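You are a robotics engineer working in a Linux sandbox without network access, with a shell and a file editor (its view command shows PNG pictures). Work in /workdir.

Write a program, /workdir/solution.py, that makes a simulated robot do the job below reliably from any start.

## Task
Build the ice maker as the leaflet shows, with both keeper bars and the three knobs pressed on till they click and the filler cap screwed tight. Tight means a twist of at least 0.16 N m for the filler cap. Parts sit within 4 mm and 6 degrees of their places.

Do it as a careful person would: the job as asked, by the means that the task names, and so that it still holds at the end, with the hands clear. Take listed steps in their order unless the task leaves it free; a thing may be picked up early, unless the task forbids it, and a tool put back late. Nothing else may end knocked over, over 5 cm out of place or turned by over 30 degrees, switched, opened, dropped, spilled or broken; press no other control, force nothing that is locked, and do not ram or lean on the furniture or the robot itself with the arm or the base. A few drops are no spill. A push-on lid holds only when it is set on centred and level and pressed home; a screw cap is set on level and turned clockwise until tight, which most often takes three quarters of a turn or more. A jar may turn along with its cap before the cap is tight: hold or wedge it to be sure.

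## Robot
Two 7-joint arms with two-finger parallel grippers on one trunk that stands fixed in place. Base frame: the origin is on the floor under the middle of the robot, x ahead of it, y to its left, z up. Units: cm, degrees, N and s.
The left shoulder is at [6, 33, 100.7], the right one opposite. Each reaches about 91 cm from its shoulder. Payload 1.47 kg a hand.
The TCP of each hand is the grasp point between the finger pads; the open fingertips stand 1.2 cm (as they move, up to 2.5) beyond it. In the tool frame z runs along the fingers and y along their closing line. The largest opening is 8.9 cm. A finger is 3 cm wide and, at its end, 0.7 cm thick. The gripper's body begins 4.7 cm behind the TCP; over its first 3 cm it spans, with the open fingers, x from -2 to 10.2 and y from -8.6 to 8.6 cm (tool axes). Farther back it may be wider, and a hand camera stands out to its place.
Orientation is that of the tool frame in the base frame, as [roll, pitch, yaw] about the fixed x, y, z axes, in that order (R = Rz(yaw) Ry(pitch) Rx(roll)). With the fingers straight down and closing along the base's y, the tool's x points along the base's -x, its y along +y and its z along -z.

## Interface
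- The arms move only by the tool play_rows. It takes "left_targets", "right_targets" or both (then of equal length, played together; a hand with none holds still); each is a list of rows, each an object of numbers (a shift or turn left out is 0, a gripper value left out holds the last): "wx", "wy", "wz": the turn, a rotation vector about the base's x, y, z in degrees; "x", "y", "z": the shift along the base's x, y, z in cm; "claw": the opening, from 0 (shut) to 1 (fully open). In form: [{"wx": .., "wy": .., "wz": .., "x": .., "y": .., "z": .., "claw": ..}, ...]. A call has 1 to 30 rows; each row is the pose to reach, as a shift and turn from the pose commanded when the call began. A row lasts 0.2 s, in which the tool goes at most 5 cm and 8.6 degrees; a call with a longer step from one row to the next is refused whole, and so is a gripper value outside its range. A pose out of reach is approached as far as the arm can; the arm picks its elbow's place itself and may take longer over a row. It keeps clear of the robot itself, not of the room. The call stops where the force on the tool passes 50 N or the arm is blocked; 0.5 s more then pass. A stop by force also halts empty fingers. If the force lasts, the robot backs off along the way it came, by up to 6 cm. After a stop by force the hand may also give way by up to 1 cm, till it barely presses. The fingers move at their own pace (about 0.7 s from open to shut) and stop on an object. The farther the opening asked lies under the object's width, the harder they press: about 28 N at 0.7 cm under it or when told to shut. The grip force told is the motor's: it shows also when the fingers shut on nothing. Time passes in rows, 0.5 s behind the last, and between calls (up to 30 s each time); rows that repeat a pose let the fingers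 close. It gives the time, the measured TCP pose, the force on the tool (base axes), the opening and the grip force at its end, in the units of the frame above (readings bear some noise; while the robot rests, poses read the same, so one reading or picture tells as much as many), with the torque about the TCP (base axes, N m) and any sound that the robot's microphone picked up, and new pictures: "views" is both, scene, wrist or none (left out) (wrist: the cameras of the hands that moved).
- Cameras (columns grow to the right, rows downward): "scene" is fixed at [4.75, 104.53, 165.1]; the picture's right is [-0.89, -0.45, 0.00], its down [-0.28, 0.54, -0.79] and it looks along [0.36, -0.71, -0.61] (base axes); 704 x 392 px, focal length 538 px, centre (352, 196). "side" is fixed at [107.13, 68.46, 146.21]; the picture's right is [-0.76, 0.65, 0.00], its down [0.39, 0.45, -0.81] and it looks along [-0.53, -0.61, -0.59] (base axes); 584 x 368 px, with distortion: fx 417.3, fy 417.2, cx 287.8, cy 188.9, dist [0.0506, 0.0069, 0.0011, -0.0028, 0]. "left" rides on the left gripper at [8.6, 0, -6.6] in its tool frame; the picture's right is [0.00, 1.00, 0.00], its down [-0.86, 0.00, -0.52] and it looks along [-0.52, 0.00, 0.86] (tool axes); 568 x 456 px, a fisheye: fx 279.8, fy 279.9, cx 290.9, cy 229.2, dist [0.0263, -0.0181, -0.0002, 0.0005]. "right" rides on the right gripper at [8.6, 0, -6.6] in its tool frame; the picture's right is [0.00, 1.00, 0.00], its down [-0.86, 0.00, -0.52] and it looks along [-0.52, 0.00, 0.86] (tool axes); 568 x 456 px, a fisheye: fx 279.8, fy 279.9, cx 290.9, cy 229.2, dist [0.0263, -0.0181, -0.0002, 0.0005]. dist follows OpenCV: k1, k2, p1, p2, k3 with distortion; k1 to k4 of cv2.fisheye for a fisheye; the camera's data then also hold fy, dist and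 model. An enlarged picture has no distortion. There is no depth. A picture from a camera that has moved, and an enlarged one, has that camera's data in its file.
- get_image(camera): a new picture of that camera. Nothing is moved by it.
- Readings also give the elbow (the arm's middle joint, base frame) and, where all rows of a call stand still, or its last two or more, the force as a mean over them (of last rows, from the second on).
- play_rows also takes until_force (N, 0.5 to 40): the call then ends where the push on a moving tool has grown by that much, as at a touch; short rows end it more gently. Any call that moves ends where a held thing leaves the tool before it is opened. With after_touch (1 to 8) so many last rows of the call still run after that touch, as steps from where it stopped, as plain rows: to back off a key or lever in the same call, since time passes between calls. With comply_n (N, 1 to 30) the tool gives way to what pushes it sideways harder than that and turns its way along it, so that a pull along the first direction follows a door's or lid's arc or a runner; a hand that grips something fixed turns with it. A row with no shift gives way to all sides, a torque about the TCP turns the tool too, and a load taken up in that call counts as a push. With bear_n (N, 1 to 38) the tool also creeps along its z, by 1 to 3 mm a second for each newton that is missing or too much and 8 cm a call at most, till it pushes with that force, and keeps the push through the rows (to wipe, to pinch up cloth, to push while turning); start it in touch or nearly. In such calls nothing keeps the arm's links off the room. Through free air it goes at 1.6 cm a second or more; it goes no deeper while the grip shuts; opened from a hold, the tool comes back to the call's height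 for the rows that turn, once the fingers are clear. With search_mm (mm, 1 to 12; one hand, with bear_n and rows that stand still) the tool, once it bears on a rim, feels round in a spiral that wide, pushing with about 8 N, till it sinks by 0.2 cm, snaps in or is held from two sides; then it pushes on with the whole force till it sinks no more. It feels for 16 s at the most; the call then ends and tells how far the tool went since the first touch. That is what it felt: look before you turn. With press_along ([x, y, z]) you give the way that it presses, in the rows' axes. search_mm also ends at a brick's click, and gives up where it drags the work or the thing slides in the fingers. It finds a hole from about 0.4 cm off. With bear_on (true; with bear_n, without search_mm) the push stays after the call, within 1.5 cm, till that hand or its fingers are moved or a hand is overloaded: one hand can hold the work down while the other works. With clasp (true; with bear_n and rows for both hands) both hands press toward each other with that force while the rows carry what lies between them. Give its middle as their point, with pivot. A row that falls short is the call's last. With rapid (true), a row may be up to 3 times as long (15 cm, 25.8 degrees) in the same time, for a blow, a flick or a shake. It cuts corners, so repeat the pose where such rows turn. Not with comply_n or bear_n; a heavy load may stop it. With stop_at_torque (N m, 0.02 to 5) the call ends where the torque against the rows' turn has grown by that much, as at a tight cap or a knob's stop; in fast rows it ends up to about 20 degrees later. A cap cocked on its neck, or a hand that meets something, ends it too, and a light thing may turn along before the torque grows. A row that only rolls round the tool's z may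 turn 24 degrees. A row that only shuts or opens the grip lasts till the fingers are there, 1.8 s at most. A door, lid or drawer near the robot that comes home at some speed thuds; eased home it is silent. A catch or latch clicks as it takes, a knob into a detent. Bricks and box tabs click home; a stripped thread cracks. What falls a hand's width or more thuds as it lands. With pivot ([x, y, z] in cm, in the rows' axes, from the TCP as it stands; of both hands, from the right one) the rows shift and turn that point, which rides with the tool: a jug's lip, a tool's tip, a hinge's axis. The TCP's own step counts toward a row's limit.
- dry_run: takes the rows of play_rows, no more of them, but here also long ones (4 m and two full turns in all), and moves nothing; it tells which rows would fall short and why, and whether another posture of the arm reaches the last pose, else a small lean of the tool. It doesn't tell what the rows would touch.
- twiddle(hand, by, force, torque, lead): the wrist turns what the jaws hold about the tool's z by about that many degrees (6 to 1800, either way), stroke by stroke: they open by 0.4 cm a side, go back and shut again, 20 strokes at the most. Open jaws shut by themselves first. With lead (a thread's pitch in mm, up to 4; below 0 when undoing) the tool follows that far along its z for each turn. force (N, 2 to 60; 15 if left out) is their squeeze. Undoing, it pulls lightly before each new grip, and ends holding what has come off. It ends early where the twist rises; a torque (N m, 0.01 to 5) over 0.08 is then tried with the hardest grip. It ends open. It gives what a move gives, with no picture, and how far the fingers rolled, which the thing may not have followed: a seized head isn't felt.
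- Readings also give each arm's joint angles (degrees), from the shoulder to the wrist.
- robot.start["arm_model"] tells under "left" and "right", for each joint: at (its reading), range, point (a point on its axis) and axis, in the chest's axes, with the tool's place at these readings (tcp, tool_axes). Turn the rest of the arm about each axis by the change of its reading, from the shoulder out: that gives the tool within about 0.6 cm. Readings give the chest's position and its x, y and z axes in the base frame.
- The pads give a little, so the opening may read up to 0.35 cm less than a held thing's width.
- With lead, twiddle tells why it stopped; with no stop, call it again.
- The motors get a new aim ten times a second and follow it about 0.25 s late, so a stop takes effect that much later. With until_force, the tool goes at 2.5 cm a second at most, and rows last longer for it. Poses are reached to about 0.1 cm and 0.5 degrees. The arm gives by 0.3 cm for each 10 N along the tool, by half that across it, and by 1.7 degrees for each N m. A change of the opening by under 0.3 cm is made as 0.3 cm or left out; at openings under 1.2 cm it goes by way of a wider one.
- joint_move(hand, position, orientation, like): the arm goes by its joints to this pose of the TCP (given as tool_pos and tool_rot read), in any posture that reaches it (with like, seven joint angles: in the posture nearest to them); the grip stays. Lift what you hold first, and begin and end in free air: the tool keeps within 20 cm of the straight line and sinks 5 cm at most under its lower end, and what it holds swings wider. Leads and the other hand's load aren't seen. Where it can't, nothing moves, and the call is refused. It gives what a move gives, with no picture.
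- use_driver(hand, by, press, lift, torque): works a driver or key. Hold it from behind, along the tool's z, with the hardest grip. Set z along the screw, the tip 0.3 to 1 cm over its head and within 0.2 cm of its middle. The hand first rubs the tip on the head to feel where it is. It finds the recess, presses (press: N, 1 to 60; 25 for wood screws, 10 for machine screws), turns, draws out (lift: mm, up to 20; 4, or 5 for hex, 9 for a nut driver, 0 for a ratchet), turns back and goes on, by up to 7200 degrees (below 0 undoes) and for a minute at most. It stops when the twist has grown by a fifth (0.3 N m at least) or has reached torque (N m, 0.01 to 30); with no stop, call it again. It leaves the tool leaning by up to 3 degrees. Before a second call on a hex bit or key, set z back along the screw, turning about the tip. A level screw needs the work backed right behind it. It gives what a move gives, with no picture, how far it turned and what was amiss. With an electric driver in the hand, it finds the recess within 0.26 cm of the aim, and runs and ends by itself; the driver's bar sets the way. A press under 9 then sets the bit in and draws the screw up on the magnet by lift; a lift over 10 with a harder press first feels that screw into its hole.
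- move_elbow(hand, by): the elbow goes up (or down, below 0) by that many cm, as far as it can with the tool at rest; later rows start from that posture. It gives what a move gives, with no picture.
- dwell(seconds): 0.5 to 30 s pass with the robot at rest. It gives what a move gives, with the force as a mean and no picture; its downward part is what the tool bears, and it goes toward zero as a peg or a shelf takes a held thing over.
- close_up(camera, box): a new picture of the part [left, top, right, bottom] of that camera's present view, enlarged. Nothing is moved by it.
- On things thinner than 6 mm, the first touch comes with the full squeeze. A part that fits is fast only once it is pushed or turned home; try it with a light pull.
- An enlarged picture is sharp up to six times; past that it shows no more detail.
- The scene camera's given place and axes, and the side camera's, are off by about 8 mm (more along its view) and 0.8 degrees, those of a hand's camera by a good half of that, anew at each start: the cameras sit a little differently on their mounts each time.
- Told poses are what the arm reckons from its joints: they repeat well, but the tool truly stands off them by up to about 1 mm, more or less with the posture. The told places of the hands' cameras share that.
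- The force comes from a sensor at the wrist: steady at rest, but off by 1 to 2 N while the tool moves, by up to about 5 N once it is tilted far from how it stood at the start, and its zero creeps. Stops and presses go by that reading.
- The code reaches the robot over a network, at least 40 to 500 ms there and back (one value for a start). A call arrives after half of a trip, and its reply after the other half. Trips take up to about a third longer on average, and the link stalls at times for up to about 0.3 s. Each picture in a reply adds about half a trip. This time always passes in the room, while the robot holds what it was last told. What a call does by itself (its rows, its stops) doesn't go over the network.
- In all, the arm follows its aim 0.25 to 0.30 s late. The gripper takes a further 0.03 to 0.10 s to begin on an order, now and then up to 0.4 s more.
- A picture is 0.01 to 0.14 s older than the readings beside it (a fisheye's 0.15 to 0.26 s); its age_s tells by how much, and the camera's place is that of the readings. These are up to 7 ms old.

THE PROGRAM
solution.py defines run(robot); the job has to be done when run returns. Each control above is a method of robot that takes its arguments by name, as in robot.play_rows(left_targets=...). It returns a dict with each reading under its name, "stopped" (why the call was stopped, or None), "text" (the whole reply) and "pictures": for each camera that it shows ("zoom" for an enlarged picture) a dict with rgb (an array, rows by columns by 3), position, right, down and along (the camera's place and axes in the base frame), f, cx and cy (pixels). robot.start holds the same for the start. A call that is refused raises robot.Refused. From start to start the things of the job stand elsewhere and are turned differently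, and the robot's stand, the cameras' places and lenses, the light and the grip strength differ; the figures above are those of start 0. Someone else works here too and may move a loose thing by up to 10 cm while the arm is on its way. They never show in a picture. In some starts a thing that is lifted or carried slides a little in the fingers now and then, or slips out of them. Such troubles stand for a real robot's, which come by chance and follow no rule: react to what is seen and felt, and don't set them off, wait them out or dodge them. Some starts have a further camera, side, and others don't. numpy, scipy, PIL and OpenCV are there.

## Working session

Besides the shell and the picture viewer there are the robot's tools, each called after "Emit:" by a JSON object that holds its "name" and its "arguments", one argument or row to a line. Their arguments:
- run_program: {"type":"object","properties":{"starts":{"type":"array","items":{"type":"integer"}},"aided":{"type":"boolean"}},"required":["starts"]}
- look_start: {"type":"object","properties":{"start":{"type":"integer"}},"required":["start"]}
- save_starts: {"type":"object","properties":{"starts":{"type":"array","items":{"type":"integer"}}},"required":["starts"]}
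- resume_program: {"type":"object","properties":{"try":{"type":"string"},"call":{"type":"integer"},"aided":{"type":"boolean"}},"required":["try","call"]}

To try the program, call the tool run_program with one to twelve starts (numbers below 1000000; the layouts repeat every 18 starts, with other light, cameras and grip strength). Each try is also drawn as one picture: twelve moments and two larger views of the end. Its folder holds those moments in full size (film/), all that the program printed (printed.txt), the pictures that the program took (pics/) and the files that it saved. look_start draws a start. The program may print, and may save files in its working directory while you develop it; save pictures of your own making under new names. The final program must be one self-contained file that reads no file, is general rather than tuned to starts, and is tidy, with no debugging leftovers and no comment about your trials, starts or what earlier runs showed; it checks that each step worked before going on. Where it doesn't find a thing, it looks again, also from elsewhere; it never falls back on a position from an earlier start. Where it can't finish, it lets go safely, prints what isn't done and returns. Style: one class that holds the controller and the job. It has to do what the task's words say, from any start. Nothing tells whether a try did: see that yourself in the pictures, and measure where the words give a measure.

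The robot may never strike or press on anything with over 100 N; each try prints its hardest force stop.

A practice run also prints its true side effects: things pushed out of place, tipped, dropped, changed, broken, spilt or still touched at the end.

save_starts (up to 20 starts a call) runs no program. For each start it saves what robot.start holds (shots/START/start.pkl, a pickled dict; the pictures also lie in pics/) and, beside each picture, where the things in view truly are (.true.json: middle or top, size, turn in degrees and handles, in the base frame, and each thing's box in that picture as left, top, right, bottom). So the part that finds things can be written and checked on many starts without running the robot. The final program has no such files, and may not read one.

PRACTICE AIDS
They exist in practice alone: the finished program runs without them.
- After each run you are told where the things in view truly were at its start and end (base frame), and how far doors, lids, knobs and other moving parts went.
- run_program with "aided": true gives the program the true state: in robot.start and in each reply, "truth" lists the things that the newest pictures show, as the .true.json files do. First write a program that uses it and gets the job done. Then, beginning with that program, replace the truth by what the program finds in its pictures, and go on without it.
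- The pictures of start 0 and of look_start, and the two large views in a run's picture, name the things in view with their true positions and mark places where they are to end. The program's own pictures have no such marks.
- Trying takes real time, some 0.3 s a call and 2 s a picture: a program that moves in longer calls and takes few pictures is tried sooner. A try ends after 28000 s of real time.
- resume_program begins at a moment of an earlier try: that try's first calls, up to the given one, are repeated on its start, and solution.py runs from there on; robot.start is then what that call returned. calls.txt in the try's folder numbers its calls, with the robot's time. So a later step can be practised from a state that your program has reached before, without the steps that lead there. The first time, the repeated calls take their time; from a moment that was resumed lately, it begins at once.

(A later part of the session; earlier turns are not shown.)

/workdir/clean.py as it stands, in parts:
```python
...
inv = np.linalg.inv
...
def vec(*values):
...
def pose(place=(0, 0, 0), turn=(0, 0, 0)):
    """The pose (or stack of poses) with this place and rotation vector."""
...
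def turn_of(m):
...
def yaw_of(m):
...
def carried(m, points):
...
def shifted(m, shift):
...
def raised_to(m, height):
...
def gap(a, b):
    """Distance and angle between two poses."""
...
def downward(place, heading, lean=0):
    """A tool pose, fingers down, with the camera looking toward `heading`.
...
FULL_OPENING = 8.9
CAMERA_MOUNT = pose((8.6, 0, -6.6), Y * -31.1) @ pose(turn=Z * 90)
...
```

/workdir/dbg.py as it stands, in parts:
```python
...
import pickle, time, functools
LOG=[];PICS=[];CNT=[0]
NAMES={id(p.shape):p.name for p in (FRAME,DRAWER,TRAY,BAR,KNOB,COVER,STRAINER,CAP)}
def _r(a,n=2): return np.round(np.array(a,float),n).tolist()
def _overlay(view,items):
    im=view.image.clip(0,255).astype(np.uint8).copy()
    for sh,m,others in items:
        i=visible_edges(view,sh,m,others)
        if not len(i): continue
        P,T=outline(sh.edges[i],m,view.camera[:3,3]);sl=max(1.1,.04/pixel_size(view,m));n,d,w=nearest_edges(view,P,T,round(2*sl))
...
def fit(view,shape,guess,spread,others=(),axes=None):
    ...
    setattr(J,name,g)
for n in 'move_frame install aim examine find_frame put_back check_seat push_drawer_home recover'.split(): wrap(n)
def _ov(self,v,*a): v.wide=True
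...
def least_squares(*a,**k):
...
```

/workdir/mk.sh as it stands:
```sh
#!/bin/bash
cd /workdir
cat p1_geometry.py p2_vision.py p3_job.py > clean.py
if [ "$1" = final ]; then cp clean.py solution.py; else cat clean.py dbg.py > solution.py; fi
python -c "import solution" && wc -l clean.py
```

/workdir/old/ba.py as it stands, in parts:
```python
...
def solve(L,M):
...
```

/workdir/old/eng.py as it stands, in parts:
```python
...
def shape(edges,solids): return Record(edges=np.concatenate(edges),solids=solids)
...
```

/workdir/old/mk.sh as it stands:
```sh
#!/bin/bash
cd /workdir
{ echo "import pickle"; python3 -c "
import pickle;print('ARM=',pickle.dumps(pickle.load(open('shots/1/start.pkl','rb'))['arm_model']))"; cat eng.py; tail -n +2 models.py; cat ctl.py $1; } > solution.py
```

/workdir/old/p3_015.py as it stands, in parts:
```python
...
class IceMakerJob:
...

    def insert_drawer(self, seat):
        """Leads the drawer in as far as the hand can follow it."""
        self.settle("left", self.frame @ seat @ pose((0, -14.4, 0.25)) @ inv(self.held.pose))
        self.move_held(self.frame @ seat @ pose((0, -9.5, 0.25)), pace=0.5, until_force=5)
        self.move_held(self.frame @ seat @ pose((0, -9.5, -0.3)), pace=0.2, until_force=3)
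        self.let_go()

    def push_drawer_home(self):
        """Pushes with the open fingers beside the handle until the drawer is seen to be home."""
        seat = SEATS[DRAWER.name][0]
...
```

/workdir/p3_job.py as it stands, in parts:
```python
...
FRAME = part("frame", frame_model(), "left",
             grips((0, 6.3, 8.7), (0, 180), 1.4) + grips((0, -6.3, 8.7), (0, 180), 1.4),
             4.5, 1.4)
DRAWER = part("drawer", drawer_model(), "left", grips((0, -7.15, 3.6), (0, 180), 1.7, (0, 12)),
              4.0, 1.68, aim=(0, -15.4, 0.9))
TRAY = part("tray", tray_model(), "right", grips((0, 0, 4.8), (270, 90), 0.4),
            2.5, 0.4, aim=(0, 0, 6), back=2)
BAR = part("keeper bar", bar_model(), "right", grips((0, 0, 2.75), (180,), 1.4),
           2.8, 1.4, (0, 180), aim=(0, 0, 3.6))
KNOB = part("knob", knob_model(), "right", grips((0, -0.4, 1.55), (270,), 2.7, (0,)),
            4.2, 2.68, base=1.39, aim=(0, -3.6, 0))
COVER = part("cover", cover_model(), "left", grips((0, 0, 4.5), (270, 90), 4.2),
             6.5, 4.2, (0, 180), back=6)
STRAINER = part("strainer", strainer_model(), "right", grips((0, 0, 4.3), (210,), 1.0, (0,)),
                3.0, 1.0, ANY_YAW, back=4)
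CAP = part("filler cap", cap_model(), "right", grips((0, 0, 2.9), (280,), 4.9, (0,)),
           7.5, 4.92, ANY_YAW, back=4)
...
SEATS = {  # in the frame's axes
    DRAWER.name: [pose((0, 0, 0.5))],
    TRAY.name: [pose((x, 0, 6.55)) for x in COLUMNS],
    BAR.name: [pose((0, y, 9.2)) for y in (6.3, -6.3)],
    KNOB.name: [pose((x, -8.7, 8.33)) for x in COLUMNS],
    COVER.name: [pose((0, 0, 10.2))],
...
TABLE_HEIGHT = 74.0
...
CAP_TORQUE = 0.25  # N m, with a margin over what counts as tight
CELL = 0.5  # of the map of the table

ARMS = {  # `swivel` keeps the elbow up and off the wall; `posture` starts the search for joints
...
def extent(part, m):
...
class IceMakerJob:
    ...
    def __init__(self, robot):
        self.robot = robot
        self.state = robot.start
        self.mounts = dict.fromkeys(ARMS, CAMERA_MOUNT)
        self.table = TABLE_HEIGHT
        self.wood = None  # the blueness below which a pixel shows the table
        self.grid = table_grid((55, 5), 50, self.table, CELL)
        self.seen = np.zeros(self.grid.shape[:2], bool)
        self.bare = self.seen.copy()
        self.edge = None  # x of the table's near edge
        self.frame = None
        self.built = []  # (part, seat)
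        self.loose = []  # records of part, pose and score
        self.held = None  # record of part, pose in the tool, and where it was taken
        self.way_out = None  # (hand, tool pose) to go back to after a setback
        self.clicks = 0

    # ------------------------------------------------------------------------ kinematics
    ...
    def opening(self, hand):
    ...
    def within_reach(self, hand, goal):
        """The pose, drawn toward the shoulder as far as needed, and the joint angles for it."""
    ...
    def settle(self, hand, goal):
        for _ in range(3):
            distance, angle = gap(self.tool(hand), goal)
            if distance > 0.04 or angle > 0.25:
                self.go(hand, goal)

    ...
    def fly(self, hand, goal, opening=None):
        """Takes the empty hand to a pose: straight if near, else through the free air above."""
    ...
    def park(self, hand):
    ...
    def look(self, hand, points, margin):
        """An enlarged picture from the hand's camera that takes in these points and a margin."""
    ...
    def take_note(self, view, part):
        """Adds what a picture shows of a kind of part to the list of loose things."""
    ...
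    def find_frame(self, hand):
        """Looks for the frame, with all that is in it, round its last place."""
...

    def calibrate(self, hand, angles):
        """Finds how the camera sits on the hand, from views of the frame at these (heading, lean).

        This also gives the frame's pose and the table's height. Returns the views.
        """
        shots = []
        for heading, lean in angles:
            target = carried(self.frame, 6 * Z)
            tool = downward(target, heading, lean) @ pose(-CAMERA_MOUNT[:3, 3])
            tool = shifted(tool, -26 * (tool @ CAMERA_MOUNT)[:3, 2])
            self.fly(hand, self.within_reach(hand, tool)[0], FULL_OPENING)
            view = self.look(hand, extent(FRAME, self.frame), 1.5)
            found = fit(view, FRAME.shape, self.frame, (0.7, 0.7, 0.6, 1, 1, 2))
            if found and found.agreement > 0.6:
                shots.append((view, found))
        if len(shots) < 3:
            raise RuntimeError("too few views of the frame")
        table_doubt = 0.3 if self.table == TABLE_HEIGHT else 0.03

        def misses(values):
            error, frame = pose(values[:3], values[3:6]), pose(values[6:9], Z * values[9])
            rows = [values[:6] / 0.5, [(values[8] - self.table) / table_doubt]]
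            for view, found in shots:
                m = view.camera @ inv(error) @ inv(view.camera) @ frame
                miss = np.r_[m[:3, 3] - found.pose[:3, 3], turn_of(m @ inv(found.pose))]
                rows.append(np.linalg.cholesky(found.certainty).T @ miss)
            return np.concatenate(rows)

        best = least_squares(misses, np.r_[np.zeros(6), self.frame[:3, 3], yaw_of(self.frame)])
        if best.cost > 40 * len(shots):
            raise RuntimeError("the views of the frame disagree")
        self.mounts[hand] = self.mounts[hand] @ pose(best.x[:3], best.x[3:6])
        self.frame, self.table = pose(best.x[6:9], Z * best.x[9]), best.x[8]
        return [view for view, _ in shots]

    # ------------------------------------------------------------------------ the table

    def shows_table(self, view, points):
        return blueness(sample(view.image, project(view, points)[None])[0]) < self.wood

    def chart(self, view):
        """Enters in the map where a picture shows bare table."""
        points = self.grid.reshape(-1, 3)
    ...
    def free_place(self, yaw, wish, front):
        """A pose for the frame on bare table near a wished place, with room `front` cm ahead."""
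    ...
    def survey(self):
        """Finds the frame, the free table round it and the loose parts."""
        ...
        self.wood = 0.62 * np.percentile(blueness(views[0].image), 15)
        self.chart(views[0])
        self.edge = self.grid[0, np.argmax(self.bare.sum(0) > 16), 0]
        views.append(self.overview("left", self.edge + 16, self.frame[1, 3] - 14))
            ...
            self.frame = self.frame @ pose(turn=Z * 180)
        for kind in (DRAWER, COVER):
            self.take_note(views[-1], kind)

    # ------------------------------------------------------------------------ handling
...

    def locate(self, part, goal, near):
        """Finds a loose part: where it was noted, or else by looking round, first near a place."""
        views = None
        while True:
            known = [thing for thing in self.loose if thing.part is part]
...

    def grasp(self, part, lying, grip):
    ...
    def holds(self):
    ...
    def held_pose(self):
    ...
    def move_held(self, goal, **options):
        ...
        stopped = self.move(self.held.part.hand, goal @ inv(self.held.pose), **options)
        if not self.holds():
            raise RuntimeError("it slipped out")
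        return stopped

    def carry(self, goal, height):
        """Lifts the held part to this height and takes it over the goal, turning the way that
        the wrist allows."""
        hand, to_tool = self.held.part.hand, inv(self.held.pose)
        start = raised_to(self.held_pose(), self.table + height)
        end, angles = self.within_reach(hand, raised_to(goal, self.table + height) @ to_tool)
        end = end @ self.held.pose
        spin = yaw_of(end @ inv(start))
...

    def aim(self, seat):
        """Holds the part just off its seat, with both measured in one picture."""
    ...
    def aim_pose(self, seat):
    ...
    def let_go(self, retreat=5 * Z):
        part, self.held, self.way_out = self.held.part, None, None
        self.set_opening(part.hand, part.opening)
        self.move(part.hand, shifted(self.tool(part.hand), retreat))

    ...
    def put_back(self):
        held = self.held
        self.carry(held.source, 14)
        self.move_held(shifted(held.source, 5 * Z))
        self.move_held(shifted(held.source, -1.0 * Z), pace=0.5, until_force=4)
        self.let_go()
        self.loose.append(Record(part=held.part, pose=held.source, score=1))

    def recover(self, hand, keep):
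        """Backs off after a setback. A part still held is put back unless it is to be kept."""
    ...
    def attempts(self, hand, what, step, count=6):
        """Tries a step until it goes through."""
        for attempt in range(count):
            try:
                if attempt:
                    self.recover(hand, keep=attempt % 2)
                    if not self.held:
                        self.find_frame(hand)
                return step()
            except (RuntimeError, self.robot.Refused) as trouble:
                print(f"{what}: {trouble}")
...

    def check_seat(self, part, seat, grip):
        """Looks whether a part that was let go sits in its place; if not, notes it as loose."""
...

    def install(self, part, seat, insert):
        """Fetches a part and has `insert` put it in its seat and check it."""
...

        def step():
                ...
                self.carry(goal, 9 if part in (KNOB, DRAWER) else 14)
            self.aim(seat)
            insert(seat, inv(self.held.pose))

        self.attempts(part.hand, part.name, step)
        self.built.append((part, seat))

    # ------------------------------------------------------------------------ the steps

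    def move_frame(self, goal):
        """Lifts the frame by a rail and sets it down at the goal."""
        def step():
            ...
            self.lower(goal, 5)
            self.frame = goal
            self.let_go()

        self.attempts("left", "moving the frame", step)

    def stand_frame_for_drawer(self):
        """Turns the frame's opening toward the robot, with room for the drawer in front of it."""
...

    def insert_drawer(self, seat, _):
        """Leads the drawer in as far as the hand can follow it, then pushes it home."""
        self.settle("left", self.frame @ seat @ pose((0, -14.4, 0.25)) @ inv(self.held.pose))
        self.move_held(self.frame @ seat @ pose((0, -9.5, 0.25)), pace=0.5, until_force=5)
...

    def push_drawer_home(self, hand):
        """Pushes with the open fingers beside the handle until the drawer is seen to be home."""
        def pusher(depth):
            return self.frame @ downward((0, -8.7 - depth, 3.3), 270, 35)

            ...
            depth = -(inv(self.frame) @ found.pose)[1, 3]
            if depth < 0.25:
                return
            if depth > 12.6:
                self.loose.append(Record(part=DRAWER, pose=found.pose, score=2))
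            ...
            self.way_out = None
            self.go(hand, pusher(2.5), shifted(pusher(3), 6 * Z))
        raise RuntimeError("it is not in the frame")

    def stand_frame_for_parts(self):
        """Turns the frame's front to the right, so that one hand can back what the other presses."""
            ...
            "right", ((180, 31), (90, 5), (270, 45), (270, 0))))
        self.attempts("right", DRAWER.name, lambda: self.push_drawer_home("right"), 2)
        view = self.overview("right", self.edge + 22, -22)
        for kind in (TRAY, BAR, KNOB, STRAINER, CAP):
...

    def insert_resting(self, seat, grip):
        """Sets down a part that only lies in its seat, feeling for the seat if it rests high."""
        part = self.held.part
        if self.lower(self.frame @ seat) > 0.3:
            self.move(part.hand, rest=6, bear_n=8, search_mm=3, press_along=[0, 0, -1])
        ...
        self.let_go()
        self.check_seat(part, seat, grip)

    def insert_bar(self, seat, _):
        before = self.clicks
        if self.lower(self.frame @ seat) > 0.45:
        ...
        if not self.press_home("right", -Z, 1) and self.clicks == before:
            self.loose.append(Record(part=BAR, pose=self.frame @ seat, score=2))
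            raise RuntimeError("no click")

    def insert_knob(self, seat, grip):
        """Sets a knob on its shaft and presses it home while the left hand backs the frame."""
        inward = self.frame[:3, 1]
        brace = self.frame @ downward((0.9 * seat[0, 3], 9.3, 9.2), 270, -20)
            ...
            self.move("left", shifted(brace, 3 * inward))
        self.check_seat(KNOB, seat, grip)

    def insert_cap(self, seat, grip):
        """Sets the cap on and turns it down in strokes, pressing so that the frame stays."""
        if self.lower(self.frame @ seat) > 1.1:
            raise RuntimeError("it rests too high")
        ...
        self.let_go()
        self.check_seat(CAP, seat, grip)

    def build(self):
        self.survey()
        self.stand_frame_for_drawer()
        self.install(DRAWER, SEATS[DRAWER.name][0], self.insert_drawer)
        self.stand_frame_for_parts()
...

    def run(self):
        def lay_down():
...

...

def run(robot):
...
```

```bash
cd /workdir && cp p3_job.py old/p3_016.py && python - <<'EOF'
s=open('p3_job.py').read()
def rep(a,b,n=1):
    global s
    assert s.count(a)==n,(s.count(a),a)
    s=s.replace(a,b)
# calibration
a=s.index("    def calibrate(self");b=s.index("    # ------------------------------------------------------------------------ the table")
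s=s[:a]+'''    def calibrate(self, hand, angles):
        """Finds how the camera sits on the hand, from views of the frame at these (heading, lean).

        This also gives the frame's pose and the table's height. Returns the views.
        """
        views = []
        for heading, lean in angles:
            tool = downward(carried(self.frame, 6 * Z), heading, lean) @ pose(-CAMERA_MOUNT[:3, 3])
            tool = shifted(tool, -26 * (tool @ CAMERA_MOUNT)[:3, 2])
            self.fly(hand, self.within_reach(hand, tool)[0], FULL_OPENING)
            views.append(self.look(hand, extent(FRAME, self.frame), 1.5))
        mount, frame = self.mounts[hand], self.frame
        table_doubt = 0.15 if self.table == TABLE_HEIGHT else 0.03

        def misses(values, shots):
            error, standing = pose(values[:3], values[3:6]), pose(values[6:9], Z * values[9])
            rows = [values[:6] / 0.5, [(values[8] - self.table) / table_doubt]]
            for view, found in shots:
                m = view.camera @ inv(error) @ inv(view.camera) @ standing
                miss = np.r_[m[:3, 3] - found.pose[:3, 3], turn_of(m @ inv(found.pose))]
                scatter = inv(found.certainty) + np.diag(np.repeat(POSE_SCATTER, 3) ** 2)
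                rows.append(np.linalg.solve(np.linalg.cholesky(scatter), miss))
            return np.concatenate(rows)

        for spread in ((0.7, 0.7, 0.6, 1, 1, 2), (0.15, 0.15, 0.15, 0.4, 0.4, 0.4)):
            shots = [(view, fit(view, FRAME.shape, frame, spread)) for view in views]
            shots = [(view, found) for view, found in shots if found and found.agreement > 0.6]
            best = least_squares(misses, np.r_[np.zeros(6), frame[:3, 3], yaw_of(frame)],
                                 args=(shots,))
            mount, frame = mount @ pose(best.x[:3], best.x[3:6]), pose(best.x[6:9], Z * best.x[9])
            for view in views:
                view.camera = view.tool @ mount
        if len(shots) < 3 or best.cost > 20:
            raise RuntimeError("the views of the frame disagree")
        self.mounts[hand], self.frame, self.table = mount, frame, frame[2, 3]
        return views

'''+s[b:]
rep('''CELL = 0.5  # of the map of the table
''','''POSE_SCATTER = (0.04, 0.1)  # cm and degrees, of the hand's told pose
CARRY_HEIGHT = 14  # clears the frame's walls
CELL = 0.5  # of the map of the table
''')
rep('''        self.seen = np.zeros(self.grid.shape[:2], bool)
        self.bare = self.seen.copy()
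''','''        self.seen = self.bare = None  # maps of the table
''')
rep('''        self.frame = None
        self.built''','''        self.frame = None
        self.stand = None  # where the frame was set down
        self.built''')
rep('''        self.way_out = None  # (hand''','''        self.left_at = None  # where the part in work left the hand
        self.way_out = None  # (hand''')
rep('''        self.chart(views[0])
        self.edge''','''        self.seen, self.bare = np.zeros((2, *self.grid.shape[:2]), bool)
        self.chart(views[0])
        self.edge''')
rep('''        for kind in (DRAWER, COVER):
            self.take_note(views[-1], kind)
''','''        self.loose = []
        for view in views:
            self.take_note(view, DRAWER)
        self.take_note(views[-1], COVER)
''')
rep('''    def locate(self, part, goal, near):
        """Finds a loose part: where it was noted, or else by looking round, first near a place."""
        views = None
''','''    def locate(self, part, goal):
        """Finds a loose part: where it was noted, or else by looking round."""
        views, near = None, vec(self.edge + 20, -20 if part.hand == "right" else 35)
        if self.left_at is not None:
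            near = self.left_at[:3, 3]
''')
rep('''        return self.held is not None and \\
            abs(self.opening(self.held.part.hand) - self.held.part.width) < 0.3
''','''        return self.held and self.opening(self.held.part.hand) > self.held.part.width - 0.3
''')
rep('''    def carry(self, goal, height):
        """Lifts the held part to this height and takes it over the goal, turning the way that
        the wrist allows."""
        hand, to_tool = self.held.part.hand, inv(self.held.pose)
        start = raised_to(self.held_pose(), self.table + height)
        end, angles = self.within_reach(hand, raised_to(goal, self.table + height) @ to_tool)
''','''    def carry(self, goal, lift=CARRY_HEIGHT):
        """Lifts the held part and takes it over the goal, turning the way that the wrist allows."""
        hand, to_tool = self.held.part.hand, inv(self.held.pose)
        goal = raised_to(goal, self.table + lift)
        start = raised_to(self.held_pose(), goal[2, 3])
        end, angles = self.within_reach(hand, goal @ to_tool)
''')
rep('''        part, self.held, self.way_out = self.held.part, None, None
''','''        part, self.left_at = self.held.part, self.held_pose()
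        self.held = self.way_out = None
''')
rep("self.carry(held.source, 14)","self.carry(held.source)")
rep('''        if not self.holds():
            self.held = None
            self.set_opening''','''        if not self.holds():
            if self.held:
                self.left_at, self.held = self.held_pose(), None
            self.set_opening''')
rep('''        for attempt in range(count):
            try:
                if attempt:
                    self.recover(hand, keep=attempt % 2)
                    if not self.held:
                        self.find_frame(hand)
                return step()
''','''        for attempt in range(count + 1):
            try:
                if attempt:
                    self.recover(hand, keep=attempt % 2)
                if attempt == count:
                    break
                if attempt and not self.held:
                    self.find_frame(hand)
                return step()
''')
a=s.index("    def install(self");b=s.index("    # ------------------------------------------------------------------------ the steps")
s=s[:a]+'''    def bring(self, part, seat):
        """Fetches a part, unless it is in the hand, and holds it ready for its seat."""
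        if not self.held:
            self.grasp(part, *self.locate(part, self.frame @ seat @ pose(part.aim)))
        if gap(self.held_pose(), self.aim_pose(seat))[0] > 6:
            self.carry(self.aim_pose(seat))
        self.aim(seat)

'''+s[b:]
rep('''            self.frame = goal
            self.let_go()

        self.attempts("left", "moving the frame", step)
''','''            self.frame = self.stand = goal
            self.let_go()

        self.attempts("left", "moving the frame", step)
        self.left_at = None
''')
rep('''        for _ in range(3):
            self.move_frame(self.free_place(-90''','''        self.survey()
        for _ in range(3):
            self.move_frame(self.free_place(-90''')
rep('''    def insert_drawer(self, seat, _):
        """Leads the drawer in as far as the hand can follow it, then pushes it home."""
        self.settle''','''    def insert_drawer(self, seat):
        """Leads the drawer in as far as the hand can follow it, then pushes it home."""
        distance, angle = gap(self.frame, self.stand)
        if not self.held and (distance > 3 or angle > 12):
            self.stand_frame_for_drawer()
        elif not self.held and self.left_at is not None and self.push_drawer_home("left"):
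            return
        self.bring(DRAWER, seat)
        self.settle''')
rep('''        self.let_go()
        self.push_drawer_home("left")
''','''        self.let_go()
        if not self.push_drawer_home("left"):
            raise RuntimeError("it is not in the frame")
''')
rep('''        """Pushes with the open fingers beside the handle until the drawer is seen to be home."""
''','''        """Pushes with the open fingers beside the handle; tells whether it is seen to be home."""
''')
rep('''            if depth < 0.25:
                return
''','''            if depth < 0.25:
                return True
''')
rep('''shifted(pusher(3), 6 * Z))
        raise RuntimeError("it is not in the frame")
''','''shifted(pusher(3), 6 * Z))
        return False
''')
rep('''        self.attempts("right", DRAWER.name, lambda: self.push_drawer_home("right"), 2)
''','''        if not self.attempts("right", DRAWER.name, lambda: self.push_drawer_home("right")):
            print("The drawer is not seen to be home.")
''')
rep('''    def insert_resting(self, seat, grip):
        """Sets down a part that only lies in its seat, feeling for the seat if it rests high."""
        part = self.held.part
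        if self.lower''','''    def insert_resting(self, part, seat):
        """Sets down a part that only lies in its seat, feeling for the seat if it rests high."""
        grip = self.bring(part, seat)
        if self.lower''')
rep('''        self.aim(seat)

''','''        self.aim(seat)
        return inv(self.held.pose)

''')
rep('''        """Fetches a part, unless it is in the hand, and holds it ready for its seat."""
''','''        """Fetches a part, unless it is held, and aims it at its seat. Returns the grip."""
''')
rep('''    def insert_drawer(self, seat):''','''    def insert_drawer(self, part, seat):''')
rep("        self.bring(DRAWER, seat)\n","        self.bring(part, seat)\n")
rep('''    def insert_bar(self, seat, _):
        before''','''    def insert_bar(self, part, seat):
        self.bring(part, seat)
        before''')
rep("Record(part=BAR, pose=self.frame @ seat","Record(part=part, pose=self.frame @ seat")
rep('''    def insert_knob(self, seat, grip):
        """Sets a knob on its shaft and presses it home while the left hand backs the frame."""
''','''    def insert_knob(self, part, seat):
        """Sets a knob on its shaft and presses it home while the left hand backs the frame."""
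        grip = self.bring(part, seat)
''')
rep("self.check_seat(KNOB, seat, grip)","self.check_seat(part, seat, grip)")
rep('''    def insert_cap(self, seat, grip):
        """Sets the cap on and turns it down in strokes, pressing so that the frame stays."""
''','''    def insert_cap(self, part, seat):
        """Sets the cap on and turns it down in strokes, pressing so that the frame stays."""
        grip = self.bring(part, seat)
''')
rep("self.check_seat(CAP, seat, grip)","self.check_seat(part, seat, grip)")
a=s.index("    def build(self");b=s.index("    def run(self")
s=s[:a]+'''    def install(self, part, insert):
        """Has `insert` put all parts of a kind in their seats."""
        self.park("left" if part.hand == "right" else "right")
        for seat in SEATS[part.name]:
            self.attempts(part.hand, part.name, lambda: insert(part, seat))
            self.built.append((part, seat))
            self.left_at = None

    def build(self):
        self.stand_frame_for_drawer()
        self.install(DRAWER, self.insert_drawer)
        self.stand_frame_for_parts()
        self.install(TRAY, self.insert_resting)
        self.install(BAR, self.insert_bar)
        self.install(KNOB, self.insert_knob)
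        self.install(COVER, self.insert_resting)
        self.install(STRAINER, self.insert_resting)
        self.install(CAP, self.insert_cap)

'''+s[b:]
open('p3_job.py','w').write(s)

d=open('dbg.py').read()
d=d.replace("LOG=[];PICS=[];CNT=[0]\n","""LOG=[];PICS=[];CNT=[0]
import builtins
_LF=[]
def print(*a,**k):
    if not _LF: _LF.append(open('log.txt','w'))
    builtins.print(*a,**k,file=_LF[0]);_LF[0].flush()
    if a and isinstance(a[0],str) and a[0][:1] not in (' ','>') or a and str(a[0]).startswith('real'): builtins.print(*[str(x)[:160] for x in a],**k)
""")
d=d.replace("'move_frame install aim","'move_frame bring aim")
open('dbg.py','w').write(d)
EOF
./mk.sh
cat > lg.sh <<'EOF'
#!/bin/bash
# lg.sh run [from-pattern] [n]  brief log
grep -v "^   c[0-9]" runs/$1*/log.txt | grep -v -E "truth#|cal cost" | awk -v p="${2:-.}" '$0~p{f=1} f' | cut -c1-165 | head -${3:-80}
EOF
chmod +x lg.sh
```

```text
1522 clean.py
```

Emit:
{"name": "run_program", "arguments": {
  "starts": [0,7,11,12],
  "aided": true
}}

```text
start 0: the program ran to its end; ended at 562 s after 297 calls; force stops 0; side effects: none; picture: runs/017_start0/film.png
truly, at the start (base frame, cm): ice maker frame middle [63.7, 5.3, 80.0], turned -37.0 degrees; ice drawer middle [58.3, 41.4, 77.0], turned -98.0 degrees; ice tray middle [73.1, -14.2, 76.5], turned -90.0 degrees; ice tray middle [73.1, -23.0, 76.5], turned -90.0 degrees; ice tray middle [73.2, -31.8, 76.5], turned -90.0 degrees; ice maker cover middle [73.4, 32.4, 76.8], turned -99.0 degrees; water strainer middle [47.2, -27.4, 75.9], turned -172.0 degrees; keeper bar middle [61.6, -23.0, 75.4], turned -90.0 degrees; keeper bar middle [57.4, -23.0, 75.4], turned -90.0 degrees; twist knob middle [51.2, -11.2, 76.2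], turned -90.0 degrees; twist knob middle [51.2, -16.8, 76.2], turned -90.0 degrees; twist knob middle [51.2, -22.4, 76.2], turned -90.0 degrees; filler cap middle [47.7, -35.5, 76.1], turned 9.0 degrees
truly, at the end (base frame, cm): ice maker frame middle [59.2, 13.9, 80.0], turned -2.0 degrees; ice drawer middle [59.0, 13.2, 76.7], turned -2.0 degrees; ice tray middle [65.8, 12.4, 82.3], turned -2.0 degrees; ice tray middle [59.1, 12.8, 82.3], turned -2.0 degrees; ice tray middle [52.5, 13.1, 82.3], turned -2.0 degrees; ice maker cover middle [73.4, 32.4, 76.8], turned -99.0 degrees; water strainer middle [47.2, -27.4, 75.9], turned -172.0 degrees; keeper bar middle [59.5, 20.2, 83.8], turned 178.0 degrees; keeper bar middle [59.0, 7.6, 83.8], turned 178.0 degrees; twist knob middle [65.6, 4.8, 82.4], turned -2.0 degrees; twist knob middle [51.2, -16.8, 76.2], turned -90.0 degrees; twist knob middle [51.2, -22.4, 76.2], turned -90.0 degrees; filler cap middle [47.7, -35.5, 76.1], turned 9.0 degrees; ice maker parts board middle [65.0, -23.0, 74.5], turned -90.0 degrees; ice maker top board middle [64.6, 33.8, 74.4], turned -99.0 degrees; lemon curd jar middle [51.5, 73.5, 76.1], turned -90.0 degrees
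knob: it does not sit in its place
knob: the frame is not where it was
knob: the frame is not where it was
knob: the frame is not where it was
knob: it does not sit in the fingers as it should
knob: the frame is not where it was
Stopped: knob failed 6 times
Not done: knob, cover, strainer, filler cap
real 883 s, cpu 47 s, pictures 46, calls 297

start 7: the program ran to its end; ended at 548 s after 293 calls; force stops 0; side effects: none; picture: runs/017_start7/film.png
truly, at the start (base frame, cm): ice maker frame middle [71.9, 2.6, 80.0], turned -37.0 degrees; ice drawer middle [55.1, 29.8, 77.0], turned -87.0 degrees; ice tray middle [71.8, -18.9, 76.5], turned -86.0 degrees; ice tray middle [72.4, -27.6, 76.5], turned -86.0 degrees; ice tray middle [73.0, -36.4, 76.5], turned -86.0 degrees; ice maker cover middle [73.0, 30.7, 76.8], turned -87.0 degrees; water strainer middle [51.1, -34.0, 76.3], turned -86.0 degrees; keeper bar middle [60.9, -28.4, 75.4], turned -86.0 degrees; keeper bar middle [56.7, -28.6, 75.4], turned -86.0 degrees; twist knob middle [49.8, -17.3, 76.2], turned -86.0 degrees; twist knob middle [50.1, -22.8, 76.2], turned -86.0 degrees; twist knob middle [50.5, -28.4, 76.2], turned -86.0 degrees; filler cap middle [47.4, -40.4, 76.1], turned 14.0 degrees; ice maker parts board middle [64.3, -28.2, 74.5], turned -86.0 degrees; ice maker top board middle [64.1, 30.3, 74.4], turned -87.0 degrees
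truly, at the end (base frame, cm): ice maker frame middle [58.6, 4.0, 80.0], turned 0.0 degrees; ice drawer middle [58.4, 3.3, 76.7], turned 0.0 degrees; ice tray middle [65.2, 2.8, 82.3], turned 0.0 degrees; ice tray middle [58.6, 2.9, 82.3], turned 0.0 degrees; ice tray middle [52.0, 2.9, 82.3], turned 0.0 degrees; ice maker cover middle [73.0, 30.7, 76.8], turned -87.0 degrees; water strainer middle [51.1, -34.0, 76.3], turned -86.0 degrees; keeper bar middle [58.6, 10.3, 83.8], turned -180.0 degrees; keeper bar middle [58.7, -2.3, 83.8], turned -180.0 degrees; twist knob middle [65.2, -4.8, 82.4], turned 0.0 degrees; twist knob middle [50.1, -22.8, 76.2], turned -86.0 degrees; twist knob middle [50.5, -28.4, 76.2], turned -86.0 degrees; filler cap middle [47.4, -40.4, 76.1], turned 14.0 degrees; ice maker parts board middle [64.3, -28.2, 74.5], turned -86.0 degrees; ice maker top board middle [64.1, 30.3, 74.4], turned -87.0 degrees; lemon curd jar middle [51.5, 68.5, 76.1], turned -90.0 degrees
knob: it does not sit in its place
knob: it does not sit in the fingers as it should
knob: something is in the way
knob: something is in the way
knob: something is in the way
knob: it does not sit in the fingers as it should
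Stopped: knob failed 6 times
Not done: knob, cover, strainer, filler cap
real 882 s, cpu 51 s, pictures 44, calls 293

start 11: the program ran to its end; ended at 58 s after 33 calls; force stops 0; side effects: none; picture: runs/017_start11/film.png
truly, at the start (base frame, cm): ice maker frame middle [71.3, 6.6, 80.0], turned 96.0 degrees; ice drawer middle [53.2, 25.2, 77.0], turned -91.0 degrees; ice tray middle [71.3, -14.1, 76.5], turned -88.0 degrees; ice tray middle [71.6, -22.9, 76.5], turned -88.0 degrees; ice tray middle [71.9, -31.7, 76.5], turned -88.0 degrees; ice maker cover middle [73.9, 35.0, 76.8], turned -90.0 degrees; water strainer middle [50.1, -28.6, 76.3], turned -88.0 degrees; keeper bar middle [60.0, -23.3, 75.4], turned -88.0 degrees; keeper bar middle [55.9, -23.4, 75.4], turned -88.0 degrees; twist knob middle [49.3, -11.8, 76.2], turned -88.0 degrees; twist knob middle [49.5, -17.4, 76.2], turned -88.0 degrees; twist knob middle [49.6, -23.0, 76.2], turned -88.0 degrees; filler cap middle [50.3, -35.0, 76.3], turned -88.0 degrees; ice maker parts board middle [63.4, -23.2, 74.5], turned -88.0 degrees
truly, at the end (base frame, cm): ice maker frame middle [71.3, 6.6, 80.0], turned 96.0 degrees; ice drawer middle [53.2, 25.2, 77.0], turned -91.0 degrees; ice tray middle [71.3, -14.1, 76.5], turned -88.0 degrees; ice tray middle [71.6, -22.9, 76.5], turned -88.0 degrees; ice tray middle [71.9, -31.7, 76.5], turned -88.0 degrees; ice maker cover middle [73.9, 35.0, 76.8], turned -90.0 degrees; water strainer middle [50.1, -28.6, 76.3], turned -88.0 degrees; keeper bar middle [60.0, -23.3, 75.4], turned -88.0 degrees; keeper bar middle [55.9, -23.4, 75.4], turned -88.0 degrees; twist knob middle [49.3, -11.8, 76.2], turned -88.0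 degrees; twist knob middle [49.5, -17.4, 76.2], turned -88.0 degrees; twist knob middle [49.6, -23.0, 76.2], turned -88.0 degrees; filler cap middle [50.3, -35.0, 76.3], turned -88.0 degrees; ice maker parts board middle [63.4, -23.2, 74.5], turned -88.0 degrees; ice maker top board middle [65.0, 35.0, 74.4], turned -90.0 degrees; lemon curd jar middle [51.5, 73.5, 76.1], turned -90.0 degrees
moving the frame: no grip reaches
moving the frame: no grip reaches
moving the frame: no grip reaches
moving the frame: no grip reaches
moving the frame: no grip reaches
moving the frame: no grip reaches
Stopped: moving the frame failed 6 times
Not done: drawer, tray, keeper bar, knob, cover, strainer, filler cap
real 87 s, cpu 21 s, pictures 9, calls 33

start 12: the program ran to its end; ended at 649 s after 341 calls; force stops 0; side effects: none; picture: runs/017_start12/film.png
truly, at the start (base frame, cm): ice maker frame middle [49.9, 5.8, 80.0], turned 38.0 degrees; ice drawer middle [37.4, 35.2, 77.0], turned 96.0 degrees; ice tray middle [58.1, -19.2, 76.5], turned -90.0 degrees; ice tray middle [58.1, -28.0, 76.5], turned -90.0 degrees; ice tray middle [58.1, -36.8, 76.5], turned -90.0 degrees; ice maker cover middle [58.6, 29.7, 76.8], turned -5.0 degrees; water strainer middle [36.5, -33.0, 76.3], turned -90.0 degrees; keeper bar middle [46.6, -28.0, 75.4], turned -90.0 degrees; keeper bar middle [41.8, -17.8, 75.4], turned 95.0 degrees; twist knob middle [36.2, -16.2, 76.2], turned -90.0 degrees; twist knob middle [36.2, -21.8, 76.2], turned -90.0 degrees; twist knob middle [36.2, -27.4, 76.2], turned -90.0 degrees; filler cap middle [36.5, -39.4, 76.3], turned -90.0 degrees; ice maker parts board middle [50.0, -28.0, 74.5], turned -90.0 degrees; ice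 maker top board middle [49.1, 34.4, 74.4], turned -93.0 degrees; ice maker leaflet middle [82.7, -6.6, 87.3], turned -80.0 degrees
truly, at the end (base frame, cm): ice maker frame middle [44.8, 12.0, 80.0], turned 2.0 degrees; ice drawer middle [44.6, 11.3, 76.7], turned 2.0 degrees; ice tray middle [38.2, 10.8, 82.3], turned 2.0 degrees; ice tray middle [51.4, 11.0, 82.3], turned 2.0 degrees; ice tray middle [44.8, 11.0, 82.3], turned 2.0 degrees; ice maker cover middle [58.6, 29.7, 76.8], turned -5.0 degrees; water strainer middle [36.5, -33.0, 76.3], turned -90.0 degrees; keeper bar middle [44.6, 18.3, 83.8], turned -179.0 degrees; keeper bar middle [45.0, 5.7, 83.8], turned 2.0 degrees; twist knob middle [48.5, -5.5, 75.4], turned -12.0 degrees; twist knob middle [51.6, 3.5, 82.4], turned 2.0 degrees; twist knob middle [36.2, -27.4, 76.2], turned -90.0 degrees; filler cap middle [36.5, -39.4, 76.3], turned -90.0 degrees; ice maker parts board middle [50.0, -28.0, 74.5], turned -90.0 degrees; ice maker top board middle [49.1, 34.4, 74.4], turned -93.0 degrees; pepper relish jar middle [44.7, 68.5, 76.1], turned -99.0 degrees
tray: stopped in row 10 (right hand): the held thing left the tool; the commanded pose is now the measured one
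tray: stopped in row 5 (right hand): the held thing left the tool; the commanded pose is now the measured one
keeper bar: stopped in row 3 (right hand): the force on the tool changed by as much as was asked; the commanded pose now lies on the row's line, as far along as
knob: stopped in row 21 (right hand): the held thing left the tool; the commanded pose is now the measured one
knob: it does not sit in its place
knob: it does not sit in the fingers as it should
knob: the frame is not where it was
knob: something is in the way
knob: the frame is not where it was
Stopped: knob failed 6 times
Not done: knob, cover, strainer, filler cap
real 979 s, cpu 54 s, pictures 53, calls 341
```

```bash
cd /workdir && awk '/bring knob/{f=1} f' runs/017_start0/log.txt | cut -c1-230 | sed 's/q\[[^]]*\] e\[[^]]*\]//' | head -52
```

```text
> bring knob [6.6, -8.7, 8.3, 0]
> examine knob [51.1, -11.2, 76.2, -92] [65.2, -3.4, 82.3, 0]
   c203 play_ r [58.64, 2.59, 98.05] [-178.2, 0.1, 0.1] F[-0.4, -0.1, 0.2] T[-0.01, -0.07, -0.02] w0.00  t390  
   c204 joint r [47.68, -11.04, 97.97] [179.9, 0.2, -2.3] F[-0.3, -0.1, -0.1] T[-0.01, -0.05, -0.02] w0.00  t394  
   c205 play_ r [47.71, -11.15, 84.74] [-179.9, -0.1, -2.2] F[-0.1, 0.1, 0.6] T[-0.03, -0.02, -0.01] w4.25  t396  
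    truth#33 [('knob', [51.2, -11.2, 76.2], -90.0, 90), ('knob', [51.2, -16.8, 76.2], -90.0, 90)]
    fit#33 knob at [51.11, -11.28, 76.2] [-0.0, 0.0, -90.3] moved [0.01, -0.06, 0.01] [0.0, 0.0, 1.8] a0.94 n96 t0.70 k1.0 s1.16
   c207 play_ r [50.73, -11.24, 82.81] [-180.0, -0.1, 0.0] F[0.0, 0.4, 0.4] T[-0.07, -0.02, 0.0] w4.25  t398  
   c208 play_ r [50.67, -11.3, 77.72] [-180.0, 0.0, -0.5] F[-0.3, 0.2, 0.2] T[-0.05, -0.06, 0.0] w4.25  t401 {'until_force': 5} 
   c209 play_ r [50.66, -11.29, 77.73] [-180.0, 0.0, -0.5] F[0.0, -0.2, 0.1] T[0.0, -0.02, 0.0] w2.72  t403  
   c210 play_ r [65.38, -3.91, 89.48] [-179.9, -0.1, 89.5] F[-0.3, -0.1, 0.1] T[-0.01, -0.06, -0.01] w2.68  t408  
> aim [6.6, -8.7, 8.3, 0]
   c211 play_ r [65.21, -3.82, 83.9] [-179.9, -0.1, 89.5] F[0.3, 0.3, 0.5] T[-0.07, 0.02, 0.0] w2.68  t411 {'until_force': 6} 
    truth#34 [('knob', [65.2, -3.2, 82.3], -1.0, 91)]
    fit#34 knob at [65.26, -3.37, 82.47] [0.2, 0.2, -0.7] moved [0.06, -0.0, 0.1] [0.1, 0.1, -0.4] a0.84 n49 t0.99 k0.94 s1.05
    fit#34 knob at [65.27, -3.34, 82.5] [0.1, 0.2, -0.6] moved [0.07, 0.03, 0.13] [-0.0, 0.1, -0.3] a0.82 n49 t1.00 k0.94 s1.05
    fit#34 knob at [65.27, -3.34, 82.5] [0.1, 0.2, -0.6] moved [0.07, 0.03, 0.13] [-0.0, 0.1, -0.3] a0.82 n49 t1.00 k0.94 s1.05
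  HELD [0.45, 0.05, 1.43] [-127.0, -127.4, 0.0]
    fit#34 asm at [59.22, 9.07, 74.06] [-0.0, -0.0, -0.4] moved [0.48, 0.11, 0.05] [-0.0, -0.0, 0.1] a0.79 n193 t1.00 kNone s1.04
   c213 joint l [65.17, 20.77, 97.92] [179.9, 20.1, 89.7] F[0.3, 0.2, -1.1] T[-0.11, 0.05, -0.02] w4.48  t415  
   c214 play_ l [65.21, 20.92, 83.25] [-180.0, 19.9, 89.6] F[0.5, 0.2, -0.6] T[-0.08, 0.08, -0.04] w3.96  t417  
   c215 play_ l [65.32, 18.4, 83.25] [180.0, 19.9, 89.7] F[0.2, 2.1, -0.1] T[-0.14, 0.01, 0.02] w3.96  t419 {'until_force': 3} 
   c216 play_ r [65.66, -2.25, 83.75] [179.8, 0.3, 89.5] F[0.1, -0.3, 0.1] T[0.02, 0.0, -0.01] w2.68  t420  
   c217 play_ r [65.69, -2.34, 83.79] [179.8, 0.3, 90.0] F[0.0, -0.4, 0.0] T[0.05, -0.01, 0.0] w2.68  t421  
   c218 play_ r [65.69, -2.34, 83.8] [-180.0, -0.1, 90.0] F[0.0, -0.3, 0.4] T[0.03, 0.0, -0.01] w2.68  t422  
   c219 play_ r [65.81, -0.06, 83.93] [-180.0, -0.1, 90.0] F[0.1, 0.0, 1.4] T[-0.08, -0.02, 0.0] w2.68  t425 {'until_force': 7} ["stopped in row 12 (right hand): the force on the tool 
   c220 play_ r [65.82, -0.11, 83.86] [-179.9, -0.1, 90.0] F[-0.4, 0.3, 0.2] T[-0.07, -0.07, -0.01] w4.19  t426  
   c221 play_ r [65.8, -2.82, 83.96] [-180.0, -0.2, 90.0] F[-0.5, -0.4, 0.0] T[0.03, -0.09, -0.01] w4.19  t428  
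   c222 play_ r [65.78, -2.79, 83.83] [-179.9, -0.2, 90.0] F[-0.2, 0.0, 0.3] T[-0.03, -0.05, 0.0] w0.00  t429  
   c223 play_ r [66.72, 0.41, 83.96] [179.8, 1.6, 88.5] F[0.9, -29.0, 3.5] T[-0.11, -0.01, 0.04] w0.00  t435 {'until_force': 32} ['heard: snap']
   c224 play_ r [65.2, -1.24, 83.87] [180.0, -1.1, 90.6] F[1.9, -9.1, -0.1] T[-0.29, 0.0, -0.06] w0.00  t436  
  PRESS True
   c225 play_ l [65.14, 20.36, 83.29] [180.0, 20.7, 89.5] F[0.1, 0.3, -0.7] T[-0.11, 0.01, 0.01] w3.96  t438  
> check_seat knob [6.6, -8.7, 8.3, 0] [-0.0, -0.4, 1.4, 90]
   c226 play_ r [65.72, -3.15, 90.82] [179.8, 0.0, 90.1] F[-0.3, 0.0, 0.5] T[-0.02, -0.06, -0.01] w4.25  t439  
    truth#35 [('knob', [65.0, 2.4, 82.4], -2.0, 90)]
    fit#35 asm at [59.13, 10.22, 74.0] [-0.0, 0.0, 4.5] moved [-0.09, 1.15, -0.0] [-0.0, 0.0, 4.8] a0.29 n14 t1.00 kNone s0.41
    fit#35 knob at [65.63, 0.52, 82.28] [-0.5, 0.0, 0.2] moved [-0.13, 0.19, -0.05] [-0.5, 0.0, 0.5] a0.11 n63 t0.12 kNone s0.11
    fit#35 knob at [65.04, 2.01, 81.93] [-1.8, -0.0, -1.6] moved [-0.72, 1.68, -0.4] [-1.8, 0.0, -1.2] a1.00 n23 t1.00 kNone s0.93
knob: it does not sit in its place
> recover 
   c228 play_ r [65.69, -3.16, 90.8] [179.8, 0.1, 90.1] F[-0.2, 0.1, 0.2] T[-0.04, -0.04, -0.01] w5.72  t441  
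> find_frame 
   c229 play_ l [65.09, 20.42, 97.89] [180.0, 20.7, 89.6] F[0.5, 0.3, -0.6] T[-0.1, 0.06, -0.03] w3.96  t443  
   c230 joint l [41.96, 42.01, 103.97] [180.0, 0.1, 0.1] F[0.4, -0.2, 0.0] T[0.02, 0.07, 0.0] w3.96  t446  
   c231 play_ l [42.01, 42.0, 104.0] [-179.9, 0.1, 0.2] F[0.6, -0.5, 0.2] T[0.07, 0.09, -0.01] w3.96  t447  
   c232 play_ r [65.68, -3.09, 97.96] [179.8, 0.1, 90.1] F[-0.4, 0.3, 0.0] T[-0.05, -0.08, -0.01] w5.76  t448  
   c233 joint r [53.37, 9.01, 98.03] [179.9, -19.8, 0.1] F[-0.1, 0.1, -0.1] T[-0.02, -0.03, -0.01] w5.76  t454  
   c234 play_ r [53.42, 9.07, 96.84] [-179.9, -20.2, 0.0] F[0.0, 0.4, 0.1] T[-0.07, 0.0, -0.02] w8.87  t455  
    truth#36 [('frame', [58.6, 11.2, 80.0], -2.0, 0), ('drawer', [58.4, 10.4, 76.7], -2.0, 0)]
> bring knob [6.6, -8.7, 8.3, 0]
> examine knob [65.0, 2.0, 81.9, -2] [64.8, -1.5, 82.3, -2]
```

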